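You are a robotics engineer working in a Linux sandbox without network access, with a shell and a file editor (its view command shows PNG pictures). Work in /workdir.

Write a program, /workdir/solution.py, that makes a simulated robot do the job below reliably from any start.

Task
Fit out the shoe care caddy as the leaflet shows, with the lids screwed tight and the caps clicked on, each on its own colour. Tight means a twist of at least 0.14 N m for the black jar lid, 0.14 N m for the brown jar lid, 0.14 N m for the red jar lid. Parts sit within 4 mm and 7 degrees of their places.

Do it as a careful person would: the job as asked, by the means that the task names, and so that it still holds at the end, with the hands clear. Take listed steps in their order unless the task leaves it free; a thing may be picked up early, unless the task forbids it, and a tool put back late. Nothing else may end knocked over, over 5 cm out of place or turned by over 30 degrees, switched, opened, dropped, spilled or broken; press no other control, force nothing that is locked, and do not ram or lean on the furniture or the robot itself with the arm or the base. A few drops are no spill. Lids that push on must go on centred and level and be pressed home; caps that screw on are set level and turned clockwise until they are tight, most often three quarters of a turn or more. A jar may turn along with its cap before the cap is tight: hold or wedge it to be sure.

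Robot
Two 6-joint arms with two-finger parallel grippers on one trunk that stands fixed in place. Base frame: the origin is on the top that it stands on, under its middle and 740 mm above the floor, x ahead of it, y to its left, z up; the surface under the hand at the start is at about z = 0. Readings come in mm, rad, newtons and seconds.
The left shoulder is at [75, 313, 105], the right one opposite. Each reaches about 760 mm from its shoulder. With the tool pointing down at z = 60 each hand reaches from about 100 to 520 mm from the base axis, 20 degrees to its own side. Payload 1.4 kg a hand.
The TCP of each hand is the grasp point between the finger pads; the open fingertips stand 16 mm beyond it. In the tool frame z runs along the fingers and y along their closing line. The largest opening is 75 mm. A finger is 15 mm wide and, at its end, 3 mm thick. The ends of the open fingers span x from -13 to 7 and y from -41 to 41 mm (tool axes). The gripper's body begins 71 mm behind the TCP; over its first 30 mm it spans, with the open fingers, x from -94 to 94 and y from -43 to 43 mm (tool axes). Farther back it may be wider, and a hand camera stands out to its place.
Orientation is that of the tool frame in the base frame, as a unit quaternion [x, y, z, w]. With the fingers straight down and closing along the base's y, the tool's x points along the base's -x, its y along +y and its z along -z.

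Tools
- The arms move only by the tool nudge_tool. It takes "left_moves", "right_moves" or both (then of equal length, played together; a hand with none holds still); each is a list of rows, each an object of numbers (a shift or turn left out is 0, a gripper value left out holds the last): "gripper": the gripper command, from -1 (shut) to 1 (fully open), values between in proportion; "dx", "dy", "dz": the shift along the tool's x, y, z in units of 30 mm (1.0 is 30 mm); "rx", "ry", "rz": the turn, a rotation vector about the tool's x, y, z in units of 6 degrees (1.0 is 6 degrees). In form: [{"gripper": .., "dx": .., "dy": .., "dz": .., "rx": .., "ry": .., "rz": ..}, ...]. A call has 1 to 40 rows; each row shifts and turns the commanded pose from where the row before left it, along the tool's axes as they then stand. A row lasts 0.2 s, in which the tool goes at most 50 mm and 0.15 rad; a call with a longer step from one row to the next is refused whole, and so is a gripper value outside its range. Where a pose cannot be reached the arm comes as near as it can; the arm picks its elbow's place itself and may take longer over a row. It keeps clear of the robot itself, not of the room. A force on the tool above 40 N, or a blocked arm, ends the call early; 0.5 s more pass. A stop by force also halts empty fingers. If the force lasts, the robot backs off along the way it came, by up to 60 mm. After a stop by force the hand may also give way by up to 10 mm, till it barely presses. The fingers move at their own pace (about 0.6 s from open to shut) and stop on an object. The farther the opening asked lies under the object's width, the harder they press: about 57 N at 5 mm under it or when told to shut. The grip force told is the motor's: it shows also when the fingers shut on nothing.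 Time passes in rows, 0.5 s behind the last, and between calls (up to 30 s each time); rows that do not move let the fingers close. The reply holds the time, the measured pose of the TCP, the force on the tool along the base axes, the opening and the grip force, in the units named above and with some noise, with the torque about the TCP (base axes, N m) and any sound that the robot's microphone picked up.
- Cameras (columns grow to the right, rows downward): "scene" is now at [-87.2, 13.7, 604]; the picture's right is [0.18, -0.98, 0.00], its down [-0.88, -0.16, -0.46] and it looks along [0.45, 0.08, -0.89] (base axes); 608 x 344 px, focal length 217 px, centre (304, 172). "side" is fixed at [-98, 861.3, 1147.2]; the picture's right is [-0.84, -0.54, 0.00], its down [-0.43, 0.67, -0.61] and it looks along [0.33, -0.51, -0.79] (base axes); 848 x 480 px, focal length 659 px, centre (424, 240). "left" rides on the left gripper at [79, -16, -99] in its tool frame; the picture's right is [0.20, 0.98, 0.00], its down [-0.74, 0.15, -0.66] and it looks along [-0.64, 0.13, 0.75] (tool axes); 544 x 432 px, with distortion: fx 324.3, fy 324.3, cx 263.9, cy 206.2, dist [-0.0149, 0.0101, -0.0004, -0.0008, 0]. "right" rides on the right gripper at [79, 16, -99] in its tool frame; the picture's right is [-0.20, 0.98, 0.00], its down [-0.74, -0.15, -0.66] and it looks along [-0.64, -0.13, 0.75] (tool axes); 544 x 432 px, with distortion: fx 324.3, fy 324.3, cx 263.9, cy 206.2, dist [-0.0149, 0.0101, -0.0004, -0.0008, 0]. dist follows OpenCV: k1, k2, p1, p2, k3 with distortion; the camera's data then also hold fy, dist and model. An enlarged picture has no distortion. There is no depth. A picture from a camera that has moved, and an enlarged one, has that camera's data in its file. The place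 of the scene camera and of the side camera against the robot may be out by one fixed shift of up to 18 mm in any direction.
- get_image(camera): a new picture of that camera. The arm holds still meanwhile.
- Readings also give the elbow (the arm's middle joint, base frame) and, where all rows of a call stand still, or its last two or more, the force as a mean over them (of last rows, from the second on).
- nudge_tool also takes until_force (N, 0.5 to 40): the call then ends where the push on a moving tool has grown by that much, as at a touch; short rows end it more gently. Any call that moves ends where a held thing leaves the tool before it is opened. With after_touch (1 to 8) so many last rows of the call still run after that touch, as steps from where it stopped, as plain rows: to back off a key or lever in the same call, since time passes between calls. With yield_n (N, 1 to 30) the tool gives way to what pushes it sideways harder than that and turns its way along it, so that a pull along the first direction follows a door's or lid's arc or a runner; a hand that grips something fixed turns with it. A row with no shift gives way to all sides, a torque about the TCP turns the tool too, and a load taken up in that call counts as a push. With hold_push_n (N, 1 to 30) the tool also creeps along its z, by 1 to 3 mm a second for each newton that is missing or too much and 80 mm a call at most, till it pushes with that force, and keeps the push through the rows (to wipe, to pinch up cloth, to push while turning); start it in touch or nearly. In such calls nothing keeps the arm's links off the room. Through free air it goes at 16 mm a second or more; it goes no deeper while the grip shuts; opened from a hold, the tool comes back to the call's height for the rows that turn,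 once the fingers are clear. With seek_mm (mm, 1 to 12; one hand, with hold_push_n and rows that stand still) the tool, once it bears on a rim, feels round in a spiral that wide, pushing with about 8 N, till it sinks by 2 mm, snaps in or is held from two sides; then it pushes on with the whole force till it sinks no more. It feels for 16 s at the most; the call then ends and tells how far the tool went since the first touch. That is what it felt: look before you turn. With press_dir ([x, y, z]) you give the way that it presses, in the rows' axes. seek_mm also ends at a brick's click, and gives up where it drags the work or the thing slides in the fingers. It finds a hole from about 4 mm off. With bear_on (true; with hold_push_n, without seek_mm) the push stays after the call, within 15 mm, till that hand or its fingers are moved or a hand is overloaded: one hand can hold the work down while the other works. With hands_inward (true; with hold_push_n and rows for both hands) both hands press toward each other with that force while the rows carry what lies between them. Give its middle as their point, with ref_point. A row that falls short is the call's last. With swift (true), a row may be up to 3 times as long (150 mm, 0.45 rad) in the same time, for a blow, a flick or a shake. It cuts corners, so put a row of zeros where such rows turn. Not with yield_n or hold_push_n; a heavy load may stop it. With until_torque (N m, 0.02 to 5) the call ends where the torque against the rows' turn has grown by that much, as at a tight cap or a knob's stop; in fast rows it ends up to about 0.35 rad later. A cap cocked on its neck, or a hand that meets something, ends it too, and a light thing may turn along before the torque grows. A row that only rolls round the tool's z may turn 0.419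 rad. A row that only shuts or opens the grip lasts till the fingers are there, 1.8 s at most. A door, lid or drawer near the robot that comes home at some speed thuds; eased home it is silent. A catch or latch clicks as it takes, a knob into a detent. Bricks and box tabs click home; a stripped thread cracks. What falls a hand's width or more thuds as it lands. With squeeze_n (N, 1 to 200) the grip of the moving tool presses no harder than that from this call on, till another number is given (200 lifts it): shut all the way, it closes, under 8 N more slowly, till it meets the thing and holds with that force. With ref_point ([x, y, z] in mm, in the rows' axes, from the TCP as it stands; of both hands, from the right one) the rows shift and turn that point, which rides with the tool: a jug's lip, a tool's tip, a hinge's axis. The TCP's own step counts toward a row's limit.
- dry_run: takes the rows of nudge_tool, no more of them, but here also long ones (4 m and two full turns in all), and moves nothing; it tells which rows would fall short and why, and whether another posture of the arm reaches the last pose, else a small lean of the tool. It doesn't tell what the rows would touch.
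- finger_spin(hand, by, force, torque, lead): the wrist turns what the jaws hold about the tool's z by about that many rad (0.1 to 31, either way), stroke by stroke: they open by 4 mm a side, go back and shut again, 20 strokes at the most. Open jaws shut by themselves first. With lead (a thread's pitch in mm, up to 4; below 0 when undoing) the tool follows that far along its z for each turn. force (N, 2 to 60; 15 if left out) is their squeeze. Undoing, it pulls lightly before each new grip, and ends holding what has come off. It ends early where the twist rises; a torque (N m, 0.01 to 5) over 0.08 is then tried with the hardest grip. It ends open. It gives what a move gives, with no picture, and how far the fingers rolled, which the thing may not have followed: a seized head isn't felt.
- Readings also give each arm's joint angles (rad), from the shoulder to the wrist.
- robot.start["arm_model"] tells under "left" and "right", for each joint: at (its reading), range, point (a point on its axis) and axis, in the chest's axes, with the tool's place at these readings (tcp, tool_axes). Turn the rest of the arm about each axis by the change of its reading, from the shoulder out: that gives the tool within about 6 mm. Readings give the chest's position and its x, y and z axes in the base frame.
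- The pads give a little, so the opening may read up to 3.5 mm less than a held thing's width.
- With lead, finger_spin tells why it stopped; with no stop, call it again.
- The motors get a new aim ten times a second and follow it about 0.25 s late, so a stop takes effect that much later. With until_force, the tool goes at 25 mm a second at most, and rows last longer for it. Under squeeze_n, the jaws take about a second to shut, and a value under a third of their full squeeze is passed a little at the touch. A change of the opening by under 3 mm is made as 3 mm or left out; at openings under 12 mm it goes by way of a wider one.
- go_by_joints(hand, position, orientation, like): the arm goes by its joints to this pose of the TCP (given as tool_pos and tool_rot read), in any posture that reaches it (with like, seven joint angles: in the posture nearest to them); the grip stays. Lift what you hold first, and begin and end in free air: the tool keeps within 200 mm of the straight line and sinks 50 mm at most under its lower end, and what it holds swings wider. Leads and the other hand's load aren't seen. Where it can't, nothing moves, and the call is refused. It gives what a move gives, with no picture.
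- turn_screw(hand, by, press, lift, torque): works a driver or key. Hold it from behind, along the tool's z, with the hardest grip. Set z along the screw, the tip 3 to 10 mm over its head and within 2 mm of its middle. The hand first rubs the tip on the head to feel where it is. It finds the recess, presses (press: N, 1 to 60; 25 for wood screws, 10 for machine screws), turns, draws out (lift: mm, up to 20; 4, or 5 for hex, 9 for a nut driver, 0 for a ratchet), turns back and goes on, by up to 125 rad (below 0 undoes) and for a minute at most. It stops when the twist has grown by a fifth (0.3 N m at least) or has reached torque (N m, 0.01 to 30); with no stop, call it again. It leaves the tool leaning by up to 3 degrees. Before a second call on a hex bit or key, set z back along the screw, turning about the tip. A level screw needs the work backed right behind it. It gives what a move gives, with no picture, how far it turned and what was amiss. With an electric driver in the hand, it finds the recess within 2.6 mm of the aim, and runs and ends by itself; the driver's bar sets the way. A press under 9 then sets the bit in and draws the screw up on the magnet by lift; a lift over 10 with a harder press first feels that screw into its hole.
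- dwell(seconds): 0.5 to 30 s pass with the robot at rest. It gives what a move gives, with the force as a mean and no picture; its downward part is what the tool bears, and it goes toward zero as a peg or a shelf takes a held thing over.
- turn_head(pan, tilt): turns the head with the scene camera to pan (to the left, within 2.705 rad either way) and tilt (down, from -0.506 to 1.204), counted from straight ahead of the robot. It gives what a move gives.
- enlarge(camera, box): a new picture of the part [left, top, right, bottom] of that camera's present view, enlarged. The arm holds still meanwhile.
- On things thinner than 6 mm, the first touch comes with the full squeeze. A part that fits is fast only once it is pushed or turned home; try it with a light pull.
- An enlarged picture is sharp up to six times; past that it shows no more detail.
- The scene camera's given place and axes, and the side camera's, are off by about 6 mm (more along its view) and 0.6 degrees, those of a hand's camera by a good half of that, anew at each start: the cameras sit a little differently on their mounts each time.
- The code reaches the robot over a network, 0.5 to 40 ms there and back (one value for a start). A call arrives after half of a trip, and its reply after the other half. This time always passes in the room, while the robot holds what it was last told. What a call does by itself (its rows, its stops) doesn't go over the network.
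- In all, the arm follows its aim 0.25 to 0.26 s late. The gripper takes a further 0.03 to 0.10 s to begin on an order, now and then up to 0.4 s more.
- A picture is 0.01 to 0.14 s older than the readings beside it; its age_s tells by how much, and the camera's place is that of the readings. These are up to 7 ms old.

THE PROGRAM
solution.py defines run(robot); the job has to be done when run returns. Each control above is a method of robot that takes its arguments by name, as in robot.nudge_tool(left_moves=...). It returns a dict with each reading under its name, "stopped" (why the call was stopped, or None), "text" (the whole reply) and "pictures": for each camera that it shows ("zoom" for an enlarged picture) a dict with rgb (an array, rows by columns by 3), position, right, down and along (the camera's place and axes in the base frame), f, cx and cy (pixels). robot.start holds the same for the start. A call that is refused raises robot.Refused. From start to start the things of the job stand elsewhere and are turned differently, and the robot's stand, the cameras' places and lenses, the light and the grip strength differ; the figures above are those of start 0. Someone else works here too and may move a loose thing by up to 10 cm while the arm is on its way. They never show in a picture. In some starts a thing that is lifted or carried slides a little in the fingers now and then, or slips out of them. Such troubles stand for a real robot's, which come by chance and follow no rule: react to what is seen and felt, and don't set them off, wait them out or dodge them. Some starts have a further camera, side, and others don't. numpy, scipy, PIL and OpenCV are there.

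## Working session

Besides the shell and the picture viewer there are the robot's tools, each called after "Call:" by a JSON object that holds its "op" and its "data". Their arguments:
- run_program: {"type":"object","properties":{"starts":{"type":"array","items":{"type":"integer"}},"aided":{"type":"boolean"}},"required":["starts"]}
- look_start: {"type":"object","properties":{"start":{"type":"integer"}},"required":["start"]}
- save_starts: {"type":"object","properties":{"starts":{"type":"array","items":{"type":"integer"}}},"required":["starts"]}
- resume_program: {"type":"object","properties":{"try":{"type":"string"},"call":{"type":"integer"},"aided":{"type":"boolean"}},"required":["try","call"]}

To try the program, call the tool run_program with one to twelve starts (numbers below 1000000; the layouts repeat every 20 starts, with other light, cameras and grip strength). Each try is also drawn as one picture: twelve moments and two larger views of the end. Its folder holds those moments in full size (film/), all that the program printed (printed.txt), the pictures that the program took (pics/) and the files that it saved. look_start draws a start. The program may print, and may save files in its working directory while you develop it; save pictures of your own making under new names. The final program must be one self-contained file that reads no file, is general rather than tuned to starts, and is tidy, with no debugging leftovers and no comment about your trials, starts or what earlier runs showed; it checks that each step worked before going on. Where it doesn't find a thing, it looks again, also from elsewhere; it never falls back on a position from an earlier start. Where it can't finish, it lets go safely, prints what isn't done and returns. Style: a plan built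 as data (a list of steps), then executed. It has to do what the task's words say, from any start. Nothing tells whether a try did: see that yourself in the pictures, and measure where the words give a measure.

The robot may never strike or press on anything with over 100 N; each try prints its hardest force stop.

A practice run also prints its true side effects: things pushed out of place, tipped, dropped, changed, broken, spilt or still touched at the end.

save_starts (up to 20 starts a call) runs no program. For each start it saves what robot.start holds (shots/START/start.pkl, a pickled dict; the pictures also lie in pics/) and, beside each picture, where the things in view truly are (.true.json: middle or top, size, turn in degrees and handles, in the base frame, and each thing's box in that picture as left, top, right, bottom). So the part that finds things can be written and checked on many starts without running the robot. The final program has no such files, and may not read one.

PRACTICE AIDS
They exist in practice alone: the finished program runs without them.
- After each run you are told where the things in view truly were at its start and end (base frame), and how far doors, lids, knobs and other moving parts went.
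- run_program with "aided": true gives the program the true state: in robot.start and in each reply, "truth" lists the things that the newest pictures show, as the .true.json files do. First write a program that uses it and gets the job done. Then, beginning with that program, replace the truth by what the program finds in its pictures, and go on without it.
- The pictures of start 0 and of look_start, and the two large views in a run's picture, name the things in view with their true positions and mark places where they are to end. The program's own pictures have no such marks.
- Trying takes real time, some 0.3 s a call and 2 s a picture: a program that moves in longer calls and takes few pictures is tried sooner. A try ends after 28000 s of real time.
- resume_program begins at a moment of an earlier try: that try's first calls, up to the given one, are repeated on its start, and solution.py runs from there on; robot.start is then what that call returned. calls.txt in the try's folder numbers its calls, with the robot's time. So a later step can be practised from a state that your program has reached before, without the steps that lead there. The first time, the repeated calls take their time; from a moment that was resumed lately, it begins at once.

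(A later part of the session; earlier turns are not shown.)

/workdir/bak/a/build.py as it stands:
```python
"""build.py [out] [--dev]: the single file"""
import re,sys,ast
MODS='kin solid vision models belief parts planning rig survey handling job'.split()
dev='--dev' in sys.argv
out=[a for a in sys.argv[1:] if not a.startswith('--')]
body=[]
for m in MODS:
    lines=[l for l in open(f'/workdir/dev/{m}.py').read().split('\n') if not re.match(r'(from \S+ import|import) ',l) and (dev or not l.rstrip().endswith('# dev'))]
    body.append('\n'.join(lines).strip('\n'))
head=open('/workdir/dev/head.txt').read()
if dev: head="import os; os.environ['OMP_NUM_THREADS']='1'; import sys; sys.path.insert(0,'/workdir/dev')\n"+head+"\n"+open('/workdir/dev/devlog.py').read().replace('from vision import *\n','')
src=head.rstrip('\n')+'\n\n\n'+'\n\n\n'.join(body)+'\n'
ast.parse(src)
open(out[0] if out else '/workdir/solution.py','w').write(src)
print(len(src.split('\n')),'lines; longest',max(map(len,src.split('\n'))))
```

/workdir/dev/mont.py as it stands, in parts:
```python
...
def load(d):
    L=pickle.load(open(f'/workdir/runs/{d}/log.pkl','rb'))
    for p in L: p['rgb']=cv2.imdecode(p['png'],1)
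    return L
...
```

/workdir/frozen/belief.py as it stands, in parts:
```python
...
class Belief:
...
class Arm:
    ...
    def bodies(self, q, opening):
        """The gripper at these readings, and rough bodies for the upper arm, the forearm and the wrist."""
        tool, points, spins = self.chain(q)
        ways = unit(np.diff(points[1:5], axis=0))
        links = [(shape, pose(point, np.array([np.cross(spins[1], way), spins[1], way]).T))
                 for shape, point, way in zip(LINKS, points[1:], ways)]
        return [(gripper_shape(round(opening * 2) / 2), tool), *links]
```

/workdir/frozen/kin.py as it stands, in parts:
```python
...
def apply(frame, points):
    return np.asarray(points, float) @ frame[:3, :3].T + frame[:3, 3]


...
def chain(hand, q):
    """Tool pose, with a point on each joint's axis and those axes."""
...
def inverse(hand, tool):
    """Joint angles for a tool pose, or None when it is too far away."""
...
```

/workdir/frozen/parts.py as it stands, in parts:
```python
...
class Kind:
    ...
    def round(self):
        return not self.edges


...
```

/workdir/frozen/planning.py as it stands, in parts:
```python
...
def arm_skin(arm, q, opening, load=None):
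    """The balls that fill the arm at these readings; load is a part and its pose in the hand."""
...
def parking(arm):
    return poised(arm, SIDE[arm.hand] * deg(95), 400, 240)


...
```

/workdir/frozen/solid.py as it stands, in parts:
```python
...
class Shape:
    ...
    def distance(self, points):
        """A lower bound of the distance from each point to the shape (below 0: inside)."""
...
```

```bash
cd /workdir; sed -n '3745,3803p' runs/042_start24/log.txt | sed -E 's/ +/ /g; s/\[ /[/g; s/ \]/]/g; s/ cpu=[0-9]+ wall=[0-9]+//; s/ nudge//' | grep -v "^ *spot\|^ *hunt\|^view" | cut -c1-150 | tail -36; grep -n "seated blue bottle\|seated white bottle" runs/042_start24/log.txt | cut -c1-200
```

```text
 fit v800 blue bottle: share 0.72 n 108 blur 1.2 d [-1.02 2.06 1.14] [1.29 0.87 -0.05] chi 2.3
 cap end blue cap facing 0.54 low -0.14 middle -0.04
#1505 t=3696.1 r n=6 tool=[159.9 90.27 135.22] F=[-0.4 1.5 1.3] M=[-0.03 0. -0.01] w=28.8 ff=49.7 
 fit v801 caddy: share 0.70 n 922 blur 0.9 d [-0.74 0.37 0.27] [-0.03 -0.03 -0.14] chi 2.0
 fit v801 caddy: share 0.70 n 913 blur 10.6 d [-0.74 0.4 0.26] [-0.02 -0.05 -0.15] chi 0.6
 fit v801 blue cap: share 0.54 n 103 blur 0.5 d [-0.05 -0.07 0.07] [-0.07 0.09 0.] chi 0.4
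 fit v801 blue cap: share 0.57 n 102 blur 6.2 d [-0.52 -0.49 -0.86] [-5.01 4.66 -0.01] chi 1.3
 fit v801 blue bottle: share 0.75 n 102 blur 0.6 d [0.06 0.1 0.06] [0.05 -0.01 -0.01] chi 0.4
 cap end blue cap facing 0.54 low -0.12 middle -0.02
 fit v802 caddy: share 0.75 n 621 blur 0.1 d [0. 0.02 -0.01] [-0. 0.01 0.] chi 0.7
 fit v802 blue cap: share 0.77 n 38 blur 0.8 d [-0.38 -0.3 0.27] [0.2 -0.15 -0.01] chi 0.9
 fit v802 blue bottle: share 0.85 n 54 blur 0.4 d [-0.16 -0.14 0.12] [0. 0.04 0.] chi 1.1
rel [-0.67 -1.33 27.7 -0.3 -0.27 -0.16] sd [0.32 0.27 0.38]
#1508 t=3700.4 r n=3 tool=[158.95 90.52 128.65] F=[0.1 1.5 1.] M=[-0.02 0. 0.] w=28.8 ff=50.0 
#1509 t=3702.1 r n=6 tool=[159.36 91.38 120.25] F=[-0.6 0.9 0.2] M=[-0.01 0. -0.01] w=28.8 ff=50.4 
lower 12.0 [0.11 0.01 13.06 0.11 -0.01 -0.2]
#1510 t=3703.6 r n=5 tool=[160.04 91.67 113.15] F=[0. 0.3 0.7] M=[-0.01 0.01 -0.02] w=28.8 ff=50.1 
lower 4.5 [1.12 0.18 6. 0.14 -0.11 -0.22]
#1511 t=3705.1 r n=5 tool=[159.72 91.36 105.95] F=[0.3 0.3 4.4] M=[-0.05 -0.04 0.03] w=28.8 ff=49.7 
lower -3.0 [1. 0.17 -1.2 0.39 -0.17 -0.14]
#1512 t=3706.1 r n=2 tool=[160.1 91.47 108.06] F=[-1.6 -0.3 0.4] M=[0.01 -0.04 -0.03] w=28.8 ff=49.9 
lower 0 [1.32 0.14 0.92 0.39 -0.17 -0.14]
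#1513 t=3707.0 r n=2 tool=[158.92 91.4 104.24] F=[-0.4 -0.9 15.6] M=[-0.11 -0.06 0.01] w=28.8 ff=50.3 
#1514 t=3707.7 r n=1 tool=[159.14 91.47 102.8] F=[-0.9 -1.7 19.2] M=[-0.09 -0.1 0.01] w=28.8 ff=50.1 heard: snap
#1515 t=3708.6 r n=2 tool=[160.08 91.43 106.82] F=[-0.1 -1.2 -1.1] M=[0.01 0.01 -0.02] w=28.8 ff=49.6 
#1516 t=3709.5 r n=1 g=36.8 tool=[159.71 91.82 107.42] F=[0.2 -0.2 -1.] M=[-0.01 -0.03 -0.03] w=36.7 ff=0.0 
#1517 t=3711.5 r n=7 tool=[156.74 79.38 144.81] F=[0.1 0.5 0.2] M=[0. 0.02 -0.03] w=36.7 ff=0.1 
 fit v803 caddy: share 0.70 n 1106 blur 3.1 d [0.3 0.24 0.34] [-0.02 0.01 0.] chi 0.6
 fit v803 blue cap: share 0.77 n 93 blur 1.2 d [-0.06 0.2 0.26] [0.2 -0.5 -0.02] chi 1.1
 fit v804 caddy: share 0.75 n 687 blur 0.9 d [-0.31 -0.08 -0.] [0. 0. -0.07] chi 0.6
 fit v804 blue cap: share 0.50 n 31 blur 0.6 d [-0.21 -0.18 0.06] [0.06 -0.09 -0.01] chi 0.8
 fit v804 blue cap: share 0.76 n 47 blur 3.7 d [-6.25 -0.87 -1.25] [-0.53 -6.6 -0.02] chi 4.0
seated blue cap [-6.23 -0.72 -1.17 -0.45 -6.78 -0.01] [(0.77, 93), (0.76, 47)] [164.0, 94.0, 55.0] y-118 t0
TROUBLE blue cap the blue cap sits askew
=== checkpoint 1519 trouble
#1520 t=3714.3 r n=1 tool=[157.27 79.91 145.09] F=[-1.2 -0.7 -0.9] M=[0.03 -0.01 0.02] w=36.7 ff=0.0 
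2685:seated white bottle [ 0.38  0.34  0.07 -0.14  0.3   0.  ] [(0.94, 138), (0.97, 126)] [280.0, -99.0, 55.0] y174 t0
2735:seated white bottle [ 0.4  -0.22  0.22 -0.03  0.43  0.  ] [(0.89, 89), (0.95, 91)] [353.0, 82.0, 55.0] y164 t0
3124:seated blue bottle [-2.95 -1.56 -0.02 -0.7   1.2   0.  ] [(0.86, 110), (0.0, 0)] [164.0, 95.0, 55.0] y-118 t0
```

```bash
cd /workdir; grep -H "slipped out" runs/0[0-3]*/log.txt runs/04[01]*/log.txt | grep TROUBLE | cut -c1-110 | awk '!s[$0]++' | head -30; grep -E "TROUBLE|GAVE" runs/039*/log.txt | cut -c6-130
```

```text
runs/038_start19/log.txt:TROUBLE red jar the red jar slipped out of the fingers
runs/038_start4/log.txt:TROUBLE red jar the red jar slipped out of the fingers
runs/039_start10/log.txt:TROUBLE handle panel the handle panel slipped out of the fingers
runs/039_start15/log.txt:TROUBLE red dauber the red dauber slipped out of the fingers
039_start1/log.txt:TROUBLE white bottle the blue cap is not where it was
039_start1/log.txt:TROUBLE blue bottle the blue bottle is not where it was
039_start1/log.txt:TROUBLE blue bottle the blue bottle is not where it was
039_start1/log.txt:TROUBLE blue cap the blue cap is not where it was
039_start1/log.txt:TROUBLE blue cap the blue cap is not to be seen
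039_start1/log.txt:TROUBLE blue cap the blue cap is not to be seen
039_start1/log.txt:TROUBLE blue cap the blue cap is not to be seen
039_start1/log.txt:TROUBLE blue cap the blue cap is not to be seen
039_start1/log.txt:TROUBLE blue cap the blue cap is not to be seen
039_start1/log.txt:TROUBLE blue cap the blue cap is not to be seen
039_start1/log.txt:GAVE UP the blue cap could not be fitted
039_start10/log.txt:TROUBLE handle panel the handle panel slipped out of the fingers
039_start10/log.txt:TROUBLE handle panel the handle panel can't be reached
039_start10/log.txt:TROUBLE handle panel the handle panel can't be reached
039_start10/log.txt:TROUBLE handle panel the handle panel can't be reached
039_start10/log.txt:TROUBLE handle panel the handle panel is not where it was
039_start10/log.txt:TROUBLE handle panel the handle panel can't be reached
039_start10/log.txt:TROUBLE handle panel the handle panel can't be reached
039_start10/log.txt:GAVE UP the handle panel could not be fitted
039_start15/log.txt:TROUBLE red dauber the red dauber slipped out of the fingers
039_start15/log.txt:TROUBLE red dauber the red dauber is not to be seen
039_start15/log.txt:TROUBLE red dauber the red dauber is not where it was
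039_start15/log.txt:TROUBLE red dauber the red dauber is not to be seen
039_start15/log.txt:TROUBLE red dauber the red dauber is not to be seen
039_start15/log.txt:TROUBLE red dauber the red dauber can't be reached
039_start15/log.txt:TROUBLE red dauber the red dauber can't be reached
039_start15/log.txt:GAVE UP the red dauber could not be fitted
039_start16/log.txt:TROUBLE black lid the brown lid is not where it was
039_start17/log.txt:TROUBLE black lid the black lid is not where it was
039_start4/log.txt:TROUBLE blue bottle the blue bottle is not between the fingers
039_start4/log.txt:TROUBLE blue bottle the blue bottle is not between the fingers
039_start4/log.txt:TROUBLE blue bottle the blue bottle is not where it was
039_start4/log.txt:TROUBLE blue bottle the blue bottle is not between the fingers
039_start4/log.txt:TROUBLE blue bottle the blue bottle is not between the fingers
039_start4/log.txt:TROUBLE blue bottle the blue bottle is not where it was
039_start4/log.txt:TROUBLE blue bottle the blue bottle is not between the fingers
039_start4/log.txt:GAVE UP the blue bottle could not be fitted
039_start5/log.txt:TROUBLE black lid the right arm fell short of its aim
039_start5/log.txt:TROUBLE black lid row 1 steps farther than a row can; nothing moved
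039_start5/log.txt:TROUBLE black lid the right arm fell short of its aim
039_start5/log.txt:TROUBLE black lid there is no free way for the right arm
039_start5/log.txt:TROUBLE black lid row 1 steps farther than a row can; nothing moved
039_start5/log.txt:TROUBLE black lid the black lid is not where it was
039_start5/log.txt:TROUBLE black lid the black lid is not where it was
039_start5/log.txt:GAVE UP the black lid could not be fitted
039_start7/log.txt:TROUBLE red lid the red lid sits askew
```

```bash
cd /workdir; cat dev/belief.py | sed -n 1,182p | grep -v "^$" | head -170; cat dev/ed.py dev/freeze dev/stub.txt dev/build.py dev/head.txt
```

```text
from models import *
from scipy.linalg import block_diag
# ------------------------------------------------------------------ belief
# The arms' readings, the cameras' places and the things' poses are all a little
# wrong.  One extended Kalman filter corrects them together from the pictures.
def spread_of(shift, turn):
    """Covariance of a twist from its standard deviations in mm and degrees."""
    return np.diag(np.square(np.r_[np.broadcast_to(shift, 3), deg(np.broadcast_to(turn, 3))]))
class Belief:
    def __init__(self):
        self.cover, self.members = np.zeros((0, 0)), []
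    def enrol(self, member, cover):
        member.slot = slice(len(self.cover), len(self.cover) + len(cover))
        self.cover = block_diag(self.cover, cover)
        self.members.append(member)
    def redefine(self, slot, jacobian, noise):
        """The error in slot becomes a linear function of all errors, plus noise."""
        rows = jacobian @ self.cover
        self.cover[slot, :], self.cover[:, slot] = rows, rows.T
        self.cover[slot, slot] = rows @ jacobian.T + noise
    def relative(self, viewer, thing):
        """The thing's pose seen from the viewer, with the Jacobian and covariance of its twist."""
        (eye, eye_jacobian), (frame, jacobian) = viewer.where(), thing.where()
        jacobian = jacobian - adjoint(inv(frame) @ eye) @ eye_jacobian
        return inv(eye) @ frame, jacobian, jacobian @ self.cover @ jacobian.T + spread_of(0.02, 0.005)
    def absorb(self, camera, thing, fitted, information, trust=1.0, with_prior=True):
        """Take in a measured pose; with_prior if it was fitted with the present belief as its prior."""
        expected, _, spread = self.relative(camera, thing)
        pull = with_prior * trust * np.linalg.solve(spread, twist_of(expected, fitted))
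        weight, total = trust * information, np.zeros(len(self.cover))
        for _ in range(3):
            expected, jacobian, spread = self.relative(camera, thing)
            gain = self.cover @ jacobian.T @ np.linalg.inv(np.eye(6) + weight @ spread)
            step = gain @ (weight @ (twist_of(expected, fitted) + jacobian @ total) + pull) - total
            for member in self.members:
                member.correct(step[member.slot])
            total += step
        self.cover -= gain @ weight @ jacobian @ self.cover
        self.cover = (self.cover + self.cover.T) / 2
class Node:
    """An uncertain pose, in the room or riding on a parent."""
    def __init__(self, belief, local, spread, parent=None):
        self.belief, self.local, self.parent = belief, local, parent
        belief.enrol(self, spread)
    @property
    def frame(self):
        return self.local if self.parent is None else self.parent.frame @ self.local
    def where(self):
        """The pose in the room, and how its twist depends on all errors."""
        jacobian = np.zeros((6, len(self.belief.cover)))
        jacobian[:, self.slot] = np.eye(6)
        if self.parent is None:
            return self.local, jacobian
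        base, base_jacobian = self.parent.where()
        return base @ self.local, jacobian + adjoint(inv(self.local)) @ base_jacobian
    def correct(self, step):
        self.local = nudged(self.local, step)
    def loosen(self, spread):
        self.belief.cover[self.slot, self.slot] += spread
    def put(self, local, spread, parent=None):
        """Forget the pose and begin anew."""
        self.local, self.parent = local, parent
        self.belief.redefine(self.slot, np.zeros((6, len(self.belief.cover))), spread)
    def ride(self, parent, spread):
        """Keep the present pose, but go with another parent (None: the room) from now on."""
        local, jacobian = self.where() if parent is None else self.belief.relative(parent, self)[:2]
        self.belief.redefine(self.slot, jacobian, spread)
        self.local, self.parent = local, parent
class Thing(Node):
    finest = 1.3  # px a mm; beyond that the rounding of its edges shows
    def __init__(self, belief, name, shape):
        super().__init__(belief, np.eye(4), np.zeros((6, 6)))
        self.name, self.shape, self.known, self.done = name, shape, False, False
    @property
    def placed(self):
        """Whether its pose is known, and that of what it rides on."""
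        return self.known and (not isinstance(self.parent, Thing) or self.parent.placed)
class Arm:
    """An arm's readings, and a model of how far they are from the truth: the pose of its foot,
    an offset of each joint, the sag of three joints, and a rest that changes as it moves."""
    REST = spread_of(0.7, 0.16)
    finest = 5.0
    MOUNT = {"left": (-0.59897, -0.48817, 1.30398), "right": (-0.51452, -0.63244, 1.6899)}
    def __init__(self, belief, hand):
        self.belief, self.hand = belief, hand
        self.q, self.reading, self.opening, self.load = None, None, 75.0, None
        self.aimed = None  # what it would read in free air under its present command
        self.errors = np.r_[deg([0, 0.3, 0, 0, 0, 0, 0.3, 0.3, 0.4]), np.zeros(6)]
        belief.enrol(self, block_diag(np.diag(deg([1, 1, 1, 3, 2.5, 4, 0.6, 0.6, 0.6]) ** 2), self.REST))
        self.foot = Node(belief, pose(FOOT[hand], rot("y", deg(-0.87))), spread_of([12, 5, 4], [0.4, 0.4, 0.1]))
        mount = pose([79.1, -16.4 * SIDE[hand], -98.9], expm(self.MOUNT[hand]))
        self.camera = Node(belief, mount, spread_of([2.5, 2.5, 4.5], 0.3), self)
    def read(self, reply):
        hand, before = self.hand, self.q
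        self.reading = pose(reply[hand + "_tool_pos"], Rotation.from_quat(reply[hand + "_tool_rot"]).as_matrix())
        self.opening, self.force = reply[hand + "_grip_width"], np.array(reply[hand + "_force"])
        self.moment, self.squeezing = np.array(reply[hand + "_moment"]), reply[hand + "_finger_force"] > 5
        self.q = inverse(hand, self.reading)
        if self.q is None:
            self.q = joints_of(hand, reply[hand + "_joint angles"])
        moved = 0.0 if before is None else np.linalg.norm(self.q - before)
        if moved > 0.003:
            keep, rest = 0.985 * np.exp(-moved / 1.2), slice(self.slot.start + 9, self.slot.stop)
            jacobian = keep * np.eye(len(self.belief.cover))[rest]
            self.belief.redefine(rest, jacobian, (1 - keep ** 2) * self.REST)
            self.errors[9:] *= keep
    def bends(self, q):
        """How the true joint angles depend on the offsets and sags."""
        upper, fore, hand = np.sin(q[1]), np.sin(q[1] + q[2] - FORE_BEND), np.sin(q[1] + q[2] + q[3])
        levers = [upper + 0.7 * fore + 0.2 * hand, fore + 0.3 * hand, hand]
        return np.c_[np.eye(6), np.eye(6)[:, 1:4] * levers]
    def chain(self, q):
        """As chain, for the arm as it truly stands at these readings."""
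        tool, points, spins = chain(self.hand, q + self.bends(q) @ self.errors[:9])
        stand = self.foot.local @ pose(-FOOT[self.hand])
        return nudged(stand @ tool, self.errors[9:]), apply(stand, points), spins @ stand[:3, :3].T
    def tool_at(self, q):
        return self.chain(q)[0]
    def joints_for(self, tool):
        """The readings at which the tool truly has this pose, or None."""
        actual = inverse(self.hand, shifted(inv(self.foot.local) @ nudged(tool, -self.errors[9:]), FOOT[self.hand]))
        if actual is None:
            return None
        return actual - self.bends(actual - self.errors[:6]) @ self.errors[:9]
    @property
    def frame(self):
        return self.tool_at(self.q)
    def where(self):
        frame, points, spins = self.chain(self.q)
        by_joint = np.vstack([(np.cross(spins, frame[:3, 3] - points) @ frame[:3, :3]).T, (spins @ frame[:3, :3]).T])
        jacobian = np.zeros((6, len(self.belief.cover)))
        jacobian[:, self.slot] = np.c_[by_joint @ self.bends(self.q), np.eye(6)]
        jacobian[:, self.foot.slot] = adjoint(inv(frame) @ self.foot.local)
        return frame, jacobian
    def correct(self, step):
        self.errors += step
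    @property
    def shape(self):
        return gripper_shape(round(self.opening * 2) / 2)
    def bodies(self, q, opening):
        """The gripper at these readings, and rough bodies for the upper arm, the forearm and the wrist."""
        tool, points, spins = self.chain(q)
        ways = unit(np.diff(points[1:5], axis=0))
        links = [(shape, pose(point, np.array([np.cross(spins[1], way), spins[1], way]).T))
                 for shape, point, way in zip(LINKS, points[1:], ways)]
        return [(gripper_shape(round(opening * 2) / 2), tool), *links]
def sub(path,old,new,cnt=1):
    s=open(path).read(); assert old in s,(path,old); open(path,'w').write(s.replace(old,new) if cnt==0 else s.replace(old,new,cnt))
def between(path,a,b,new):
    s=open(path).read(); i=s.index(a); j=len(s) if b is None else s.index(b,i); open(path,'w').write(s[:i]+new+s[j:])
#!/bin/bash
rm -rf /workdir/frozen; mkdir /workdir/frozen; cd /workdir/dev
cp kin.py solid.py vision.py hunt.py models.py belief.py parts.py planning.py rig.py survey.py handling.py job.py devlog.py drop.py /workdir/frozen/
sed 's#/workdir/dev#/workdir/frozen#' stub.txt > /workdir/solution.py
import os; os.environ['OMP_NUM_THREADS']='1'
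import sys; sys.path.insert(0,'/workdir/dev')
from job import *
"""build.py [out] [--dev]: the single file"""
import re,sys,ast
MODS='kin solid vision hunt models belief parts planning rig survey handling job'.split()
dev='--dev' in sys.argv
out=[a for a in sys.argv[1:] if not a.startswith('--')]
body=[]
for m in MODS:
    lines=[l for l in open(f'/workdir/dev/{m}.py').read().split('\n') if not re.match(r'(from \S+ import|import) ',l) and (dev or not l.rstrip().endswith('# dev'))]
    body.append('\n'.join(lines).strip('\n'))
head=open('/workdir/dev/head.txt').read()
if dev: head="import os; os.environ['OMP_NUM_THREADS']='1'; import sys; sys.path.insert(0,'/workdir/dev')\n"+head+"\n"+open('/workdir/dev/devlog.py').read().replace('from vision import *\n','')
src=head.rstrip('\n')+'\n\n\n'+'\n\n\n'.join(body)+'\n'
ast.parse(src)
open(out[0] if out else '/workdir/solution.py','w').write(src)
print(len(src.split('\n')),'lines; longest',max(map(len,src.split('\n'))))
"""Fits out the shoe care caddy.

Every thing has a solid model whose edges are fitted to the pictures.  One filter
corrects the things' poses, the cameras' places and the arms' readings together.
PLAN lists the leaflet's steps; Job works through them and checks each one.
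"""
import re
from copy import copy
from dataclasses import dataclass, replace
from functools import lru_cache
from itertools import product

import cv2
import numpy as np
from scipy.cluster.vq import kmeans2
from scipy.linalg import block_diag
from scipy.ndimage import distance_transform_edt
from scipy.spatial import ConvexHull
from scipy.spatial.transform import Rotation
```

```bash
cd /workdir; grep -n "LINKS" -A4 dev/models.py | head; sed -n '2605,2630p' runs/042_start22/log.txt | sed -E 's/ +/ /g; s/\[ /[/g; s/ \]/]/g; s/ cpu=[0-9]+ wall=[0-9]+//; s/ nudge//' | grep -v "^ *spot\|^ *hunt\|^view\|^ fit" | cut -c1-250; grep -n "FOOT =\|^LOW\|^HIGH" dev/kin.py; ls runs/042_start22/ck | tr '\n' ' '
```

```text
138:LINKS = [Shape(vague=[(box(-45, 45, -48, 48, -40, length + 40), ANY)]) for length in (UPPER, FORE, WRIST)]
leg white bottle left to None costs [np.float64(17.0), np.float64(2.6)] hold [6.83 0. 64.62] [-0.94 0. -0.34]
#842 t=2158.8 r n=17 tool=[40.4 -689.16 230.62] F=[0.1 1.2 -1.4] M=[0. 0.03 -0.03] w=0.0 ff=40.8 
#843 t=2166.6 l n=35 g=42.0 tool=[414.09 -55.54 63.36] F=[-1. 1.2 -0.3] M=[-0.02 0. -0.02] w=41.7 ff=0.1 
 cap end white cap facing 0.38 low -0.02 middle -0.01
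#845 t=2167.6 l n=1 tool=[417.62 -53.87 64.82] F=[2.1 -1.5 1.] M=[0. 0. -0.01] w=41.7 ff=0.1 
#846 t=2169.7 l n=8 tool=[415.63 -69.35 25.25] F=[1. -0.2 0.7] M=[0.02 0.04 0.01] w=41.7 ff=0.0 
#848 t=2170.8 l n=1 tool=[415.75 -69.85 24.18] F=[-2.2 2.1 1.4] M=[0.01 0.12 0.] w=41.7 ff=0.1 
#849 t=2171.8 l n=1 {'squeeze_n': 200} g=0.0 tool=[415.02 -68.96 23.82] F=[1.7 -0.4 3.6] M=[-0.01 0.01 0.05] w=28.5 ff=60.2 
#850 t=2173.1 l n=4 tool=[414.08 -67.55 38.29] F=[-2.2 1.5 -0.9] M=[0.03 0.01 0.01] w=28.5 ff=59.8 
#852 t=2179.2 l n=26 tool=[240.35 -199.47 149.86] F=[-1.2 -1.9 -0.2] M=[0.01 -0.03 0.] w=28.5 ff=59.6 left hand out of reach, approached as far as the arm can: row 26 (row 26: the arm would meet the other arm; short by 11.0 mm and 0.0 rad)
TROUBLE white bottle the left arm fell short of its aim
=== checkpoint 852 trouble
#853 t=2180.2 l n=2 tool=[240.23 -199.67 158.76] F=[0.5 2.9 -0.5] M=[0. 0.03 0.02] w=28.5 ff=60.5 
#854 t=2188.1 l n=36 tool=[228.89 683.44 218.97] F=[1. 1.2 1.] M=[-0.07 0.03 0.01] w=28.5 ff=60.1 
#855 t=2190.4 l n=9 tool=[28.74 691.84 233.95] F=[0. 1.8 1.3] M=[-0.04 0.02 -0.03] w=28.5 ff=60.1 
82:FOOT = {hand: np.array([60.0, 300.0 * side, 105.0]) for hand, side in SIDE.items()}
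85:LOW = np.array([-2.4, -1.5, 0.33, -1.5, -1.45, -2.03])
86:HIGH = np.array([2.4, 2.0, 3.0, 1.52, 1.45, 2.03])
1022.pkl 1033.pkl 1089.pkl 1099.pkl 1117.pkl 1171.pkl 1183.pkl 120.pkl 1236.pkl 1246.pkl 129.pkl 1300.pkl 174.pkl 202.pkl 310.pkl 319.pkl 37.pkl 397.pkl 472.pkl 48.pkl 519.pkl 537.pkl 601.pkl 610.pkl 644.pkl 705.pkl 735.pkl 747.pkl 797.pkl 808.pkl 852.pkl 868.pkl 884.pkl 901.pkl 969.pkl 980.pkl 
```

```bash
cd /workdir/dev; cat offl.py | head -20; ls ../runs/042_start33/ck | tr '\n' ' '; cat > u1.py <<'E'
from offl import *
import drop
for run,ck in (('042_start22',519),('042_start22',852),('042_start22',868),('042_start33',1694),('042_start33',1762)):
    j=pickle.load(open(f'/workdir/runs/{run}/ck/{ck}.pkl','rb'))[0]
    for a in j.arms:
        if np.abs(a.q-parking(a)).max()<0.3: continue
        o=[b for b in j.arms if b is not a][0]
        sk=arm_skin(a,a.q,a.opening)
        t,pts,sp=a.chain(a.q)
        print(run,ck,a.hand,'q',a.q,'tool',t[:3,3],'z',t[:3,2],'x',t[:3,0],'\n  wrist',pts[4],'knuckle',pts[3],'elbow',pts[2],'cam',apply(t,[79,0,-104]))
        for nm,b in [('stand',(STAND,np.eye(4)))]+list(zip('gufw',o.bodies(o.q,o.opening))):
            d=b[0].distance(apply(inv(b[1]),sk[:,:3]))-sk[:,3]; k=d.argmin()
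            if d[k]<150: print('   ',nm,round(d[k]),sk[k])
E
OMP_NUM_THREADS=1 python u1.py
```

```text
from vv import *
from job import *
import devlog
class R:
    def __init__(s,st=12): s.start=pickle.load(open(f'/workdir/shots/{st}/start.pkl','rb'))
def job_at(run,call):
    return refresh(restore(R(),run,call))
102.pkl 1040.pkl 1094.pkl 1152.pkl 1165.pkl 1265.pkl 1268.pkl 1269.pkl 1290.pkl 1374.pkl 1383.pkl 1464.pkl 1473.pkl 148.pkl 1553.pkl 1564.pkl 159.pkl 1633.pkl 1694.pkl 1762.pkl 220.pkl 230.pkl 310.pkl 320.pkl 35.pkl 368.pkl 370.pkl 407.pkl 454.pkl 46.pkl 464.pkl 509.pkl 594.pkl 642.pkl 664.pkl 727.pkl 737.pkl 801.pkl 812.pkl 862.pkl 882.pkl 92.pkl 922.pkl 934.pkl 971.pkl 981.pkl 042_start22 519 left q [-1.97 -0.27  2.54  1.07  0.72 -1.29] tool [145.16 126.31  83.03] z [ 0.69 -0.11 -0.72] x [ 0.71 -0.13  0.69] 
  wrist [  0.86 151.19 172.09] knuckle [ -6.52 136.33 244.21] elbow [ 80.98 343.44 358.54] cam [129.7  127.57 212.71]
    stand 19 [-20.17 101.88 159.78  38.  ]
042_start22 852 left q [-1.56  0.97  0.86  1.23  1.19 -1.65] tool [ 240.35 -199.47  149.86] z [ 0.94 -0.01 -0.35] x [0.35 0.   0.94] 
  wrist [  69.13 -197.57  166.35] knuckle [  67.99 -194.03  240.25] elbow [ 65.88  58.05 248.96] cam [ 170.3  -198.43  260.08]
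    stand 60 [  67.36 -118.4   242.86   42.  ]
    u 7 [  69.52 -252.51  168.99   38.  ]
042_start22 868 left q [-1.56  0.93  0.97  1.1   1.2  -1.7 ] tool [ 241.31 -199.55  141.54] z [ 0.94 -0.03 -0.34] x [ 0.34 -0.01  0.94] 
  wrist [  69.98 -194.77  156.24] knuckle [  68.8  -187.32  229.86] elbow [ 66.04  63.45 256.88] cam [ 170.1  -197.35  251.  ]
    stand 55 [  67.97 -112.09  237.96   42.  ]
    u 7 [  70.41 -249.49  161.79   38.  ]
042_start33 1694 right q [ 1.61  1.01  0.74  1.36 -0.68  1.06] tool [172.34 170.57  77.1 ] z [ 0.65  0.01 -0.76] x [ 0.64 -0.53  0.55] 
  wrist [ 35.61 192.79 179.09] knuckle [ 34.79 193.96 253.08] elbow [ 42.67 -57.88 241.16] cam [155.37 127.51 199.23]
    stand 44 [ 37.15 118.41 249.5   42.  ]
    u 13 [ 33.93 247.76 178.21  38.  ]
042_start33 1762 right q [ 1.62  1.03  0.71  1.39 -0.69  1.08] tool [169.65 172.68  78.87] z [ 0.66  0.   -0.75] x [ 0.65 -0.51  0.57] 
  wrist [ 31.23 194.27 178.7 ] knuckle [ 30.36 196.37 252.67] elbow [ 40.46 -55.14 236.44] cam [152.17 132.23 201.81]
    stand 45 [ 33.39 120.92 247.8   42.  ]
    u 11 [ 29.08 249.21 177.11  38.  ]
```

```bash
cd /workdir/dev; cat > u2.py <<'E'
from offl import *
import glob
j=pickle.load(open('/workdir/runs/042_start22/ck/37.pkl','rb'))[0] if 0 else None
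B=Belief(); arms={h:Arm(B,h) for h in SIDE}
for run in sorted(glob.glob('/workdir/runs/039_*')+glob.glob('/workdir/runs/042_*')):
    ms,mu=[],[]
    for f in glob.glob(run+'/v/*.pkl'):
        p=pickle.load(open(f,'rb'))
        qs={h:inverse(h,p['arms'][h][2]) for h in SIDE}
        if any(q is None for q in qs.values()): continue
        for h,o in (('left','right'),('right','left')):
            sk=arm_skin(arms[h],qs[h],p['arms'][h][1])
            d=STAND.distance(sk[:,:3])-sk[:,3]; ms.append((round(d.min()),*sk[d.argmin()].round().astype(int).tolist()))
            b=arms[o].bodies(qs[o],50)[1]
            mu.append(round((b[0].distance(apply(inv(b[1]),sk[:,:3]))-sk[:,3]).min()))
    print(run[14:],sorted(ms)[:2],sorted(mu)[:3])
E
OMP_NUM_THREADS=1 python u2.py
```

```text
039_start1 [(35, 87, -28, 255, 30), (41, 58, 37, 238, 0)] [47, 49, 51]
039_start10 [(66, 112, -47, 218, 30), (91, 83, 131, 255, 30)] [194, 253, 271]
039_start15 [(43, 79, 19, 268, 12), (44, 147, -265, 54, 0)] [-1, 4, 5]
039_start16 [(38, 96, 37, 117, 30), (38, 96, 37, 117, 30)] [41, 41, 41]
039_start17 [(34, 83, -36, 155, 30), (34, 83, -36, 155, 30)] [73, 73, 74]
039_start4 [(34, 169, -167, 59, 30), (34, 169, -167, 72, 30)] [33, 46, 46]
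039_start5 [(21, 83, -8, 324, 42), (24, 86, -7, 325, 42)] [17, 24, 26]
039_start7 [(34, 56, 79, 163, 30), (34, 56, 79, 163, 30)] [100, 101, 110]
039_start8 [(59, 194, -174, 78, 30), (60, 195, -176, 92, 30)] [60, 62, 66]
039_start9 [(47, 152, -150, 19, 0), (48, 150, -147, 56, 0)] [66, 67, 71]
042_start22 [(18, -27, 100, 173, 38), (21, -26, 104, 182, 38)] [6, 78, 85]
042_start24 [(27, 81, 14, 340, 42), (27, 81, 14, 340, 42)] [33, 36, 36]
042_start33 [(19, 84, 46, 298, 50), (28, 93, 64, 71, 30)] [176, 176, 189]
```

```bash
cd /workdir/dev; cat > u2.py <<'E'
from offl import *
import glob
for run in sorted(glob.glob('/workdir/runs/039_*')+glob.glob('/workdir/runs/042_*')):
    ms,mu=[],[]
    for f in glob.glob(run+'/v/*.pkl'):
        p=pickle.load(open(f,'rb'))
        for h,o in (('left','right'),('right','left')):
            q=inverse(h,p['arms'][h][2])
            if q is None: continue
            _,pts,sp=chain(h,q); m=pts[4]+55*sp[4]
            ms.append((round(np.linalg.norm(m[:2]-(-20,0))),round(m[2]),round(float(SIDE[h]*q[0]),2))); mu.append((round(np.linalg.norm(m[:2]-FOOT[o][:2])),round(m[2]),round(float(SIDE[h]*q[0]),2)))
    print(run[14:],sorted(ms)[:2],sorted(mu)[:2])
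E
OMP_NUM_THREADS=1 python u2.py
```

```text
039_start1 [(175, 342, -1.24), (176, 341, -1.23)] [(161, 239, -1.3), (163, 227, -1.3)]
039_start10 [(228, 338, -1.22), (253, 348, -0.96)] [(266, 338, -1.22), (360, 332, -0.95)]
039_start15 [(143, 379, -1.37), (150, 347, -1.34)] [(121, 251, -1.37), (122, 239, -1.37)]
039_start16 [(179, 240, -1.24), (183, 235, -1.24)] [(102, 294, -1.45), (102, 294, -1.45)]
039_start17 [(220, 236, -1.07), (220, 236, -1.07)] [(207, 250, -1.22), (207, 250, -1.22)]
039_start4 [(242, 345, -1.23), (278, 354, -0.85)] [(149, 265, -1.33), (152, 233, -1.32)]
039_start5 [(171, 280, -1.28), (171, 280, -1.28)] [(106, 231, -1.42), (107, 251, -1.42)]
039_start7 [(152, 298, -1.36), (152, 298, -1.36)] [(228, 259, -1.33), (228, 259, -1.33)]
039_start8 [(228, 281, -1.2), (228, 281, -1.2)] [(190, 269, -1.25), (193, 233, -1.24)]
039_start9 [(242, 314, -1.11), (242, 314, -1.11)] [(196, 265, -1.25), (197, 249, -1.24)]
042_start22 [(100, 177, -1.98), (104, 186, -1.98)] [(51, 174, -1.56), (166, 284, -1.35)]
042_start24 [(151, 347, -1.33), (151, 347, -1.33)] [(107, 122, -1.6), (107, 122, -1.6)]
042_start33 [(119, 251, -1.47), (148, 423, -1.34)] [(203, 294, -1.35), (203, 294, -1.35)]
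```

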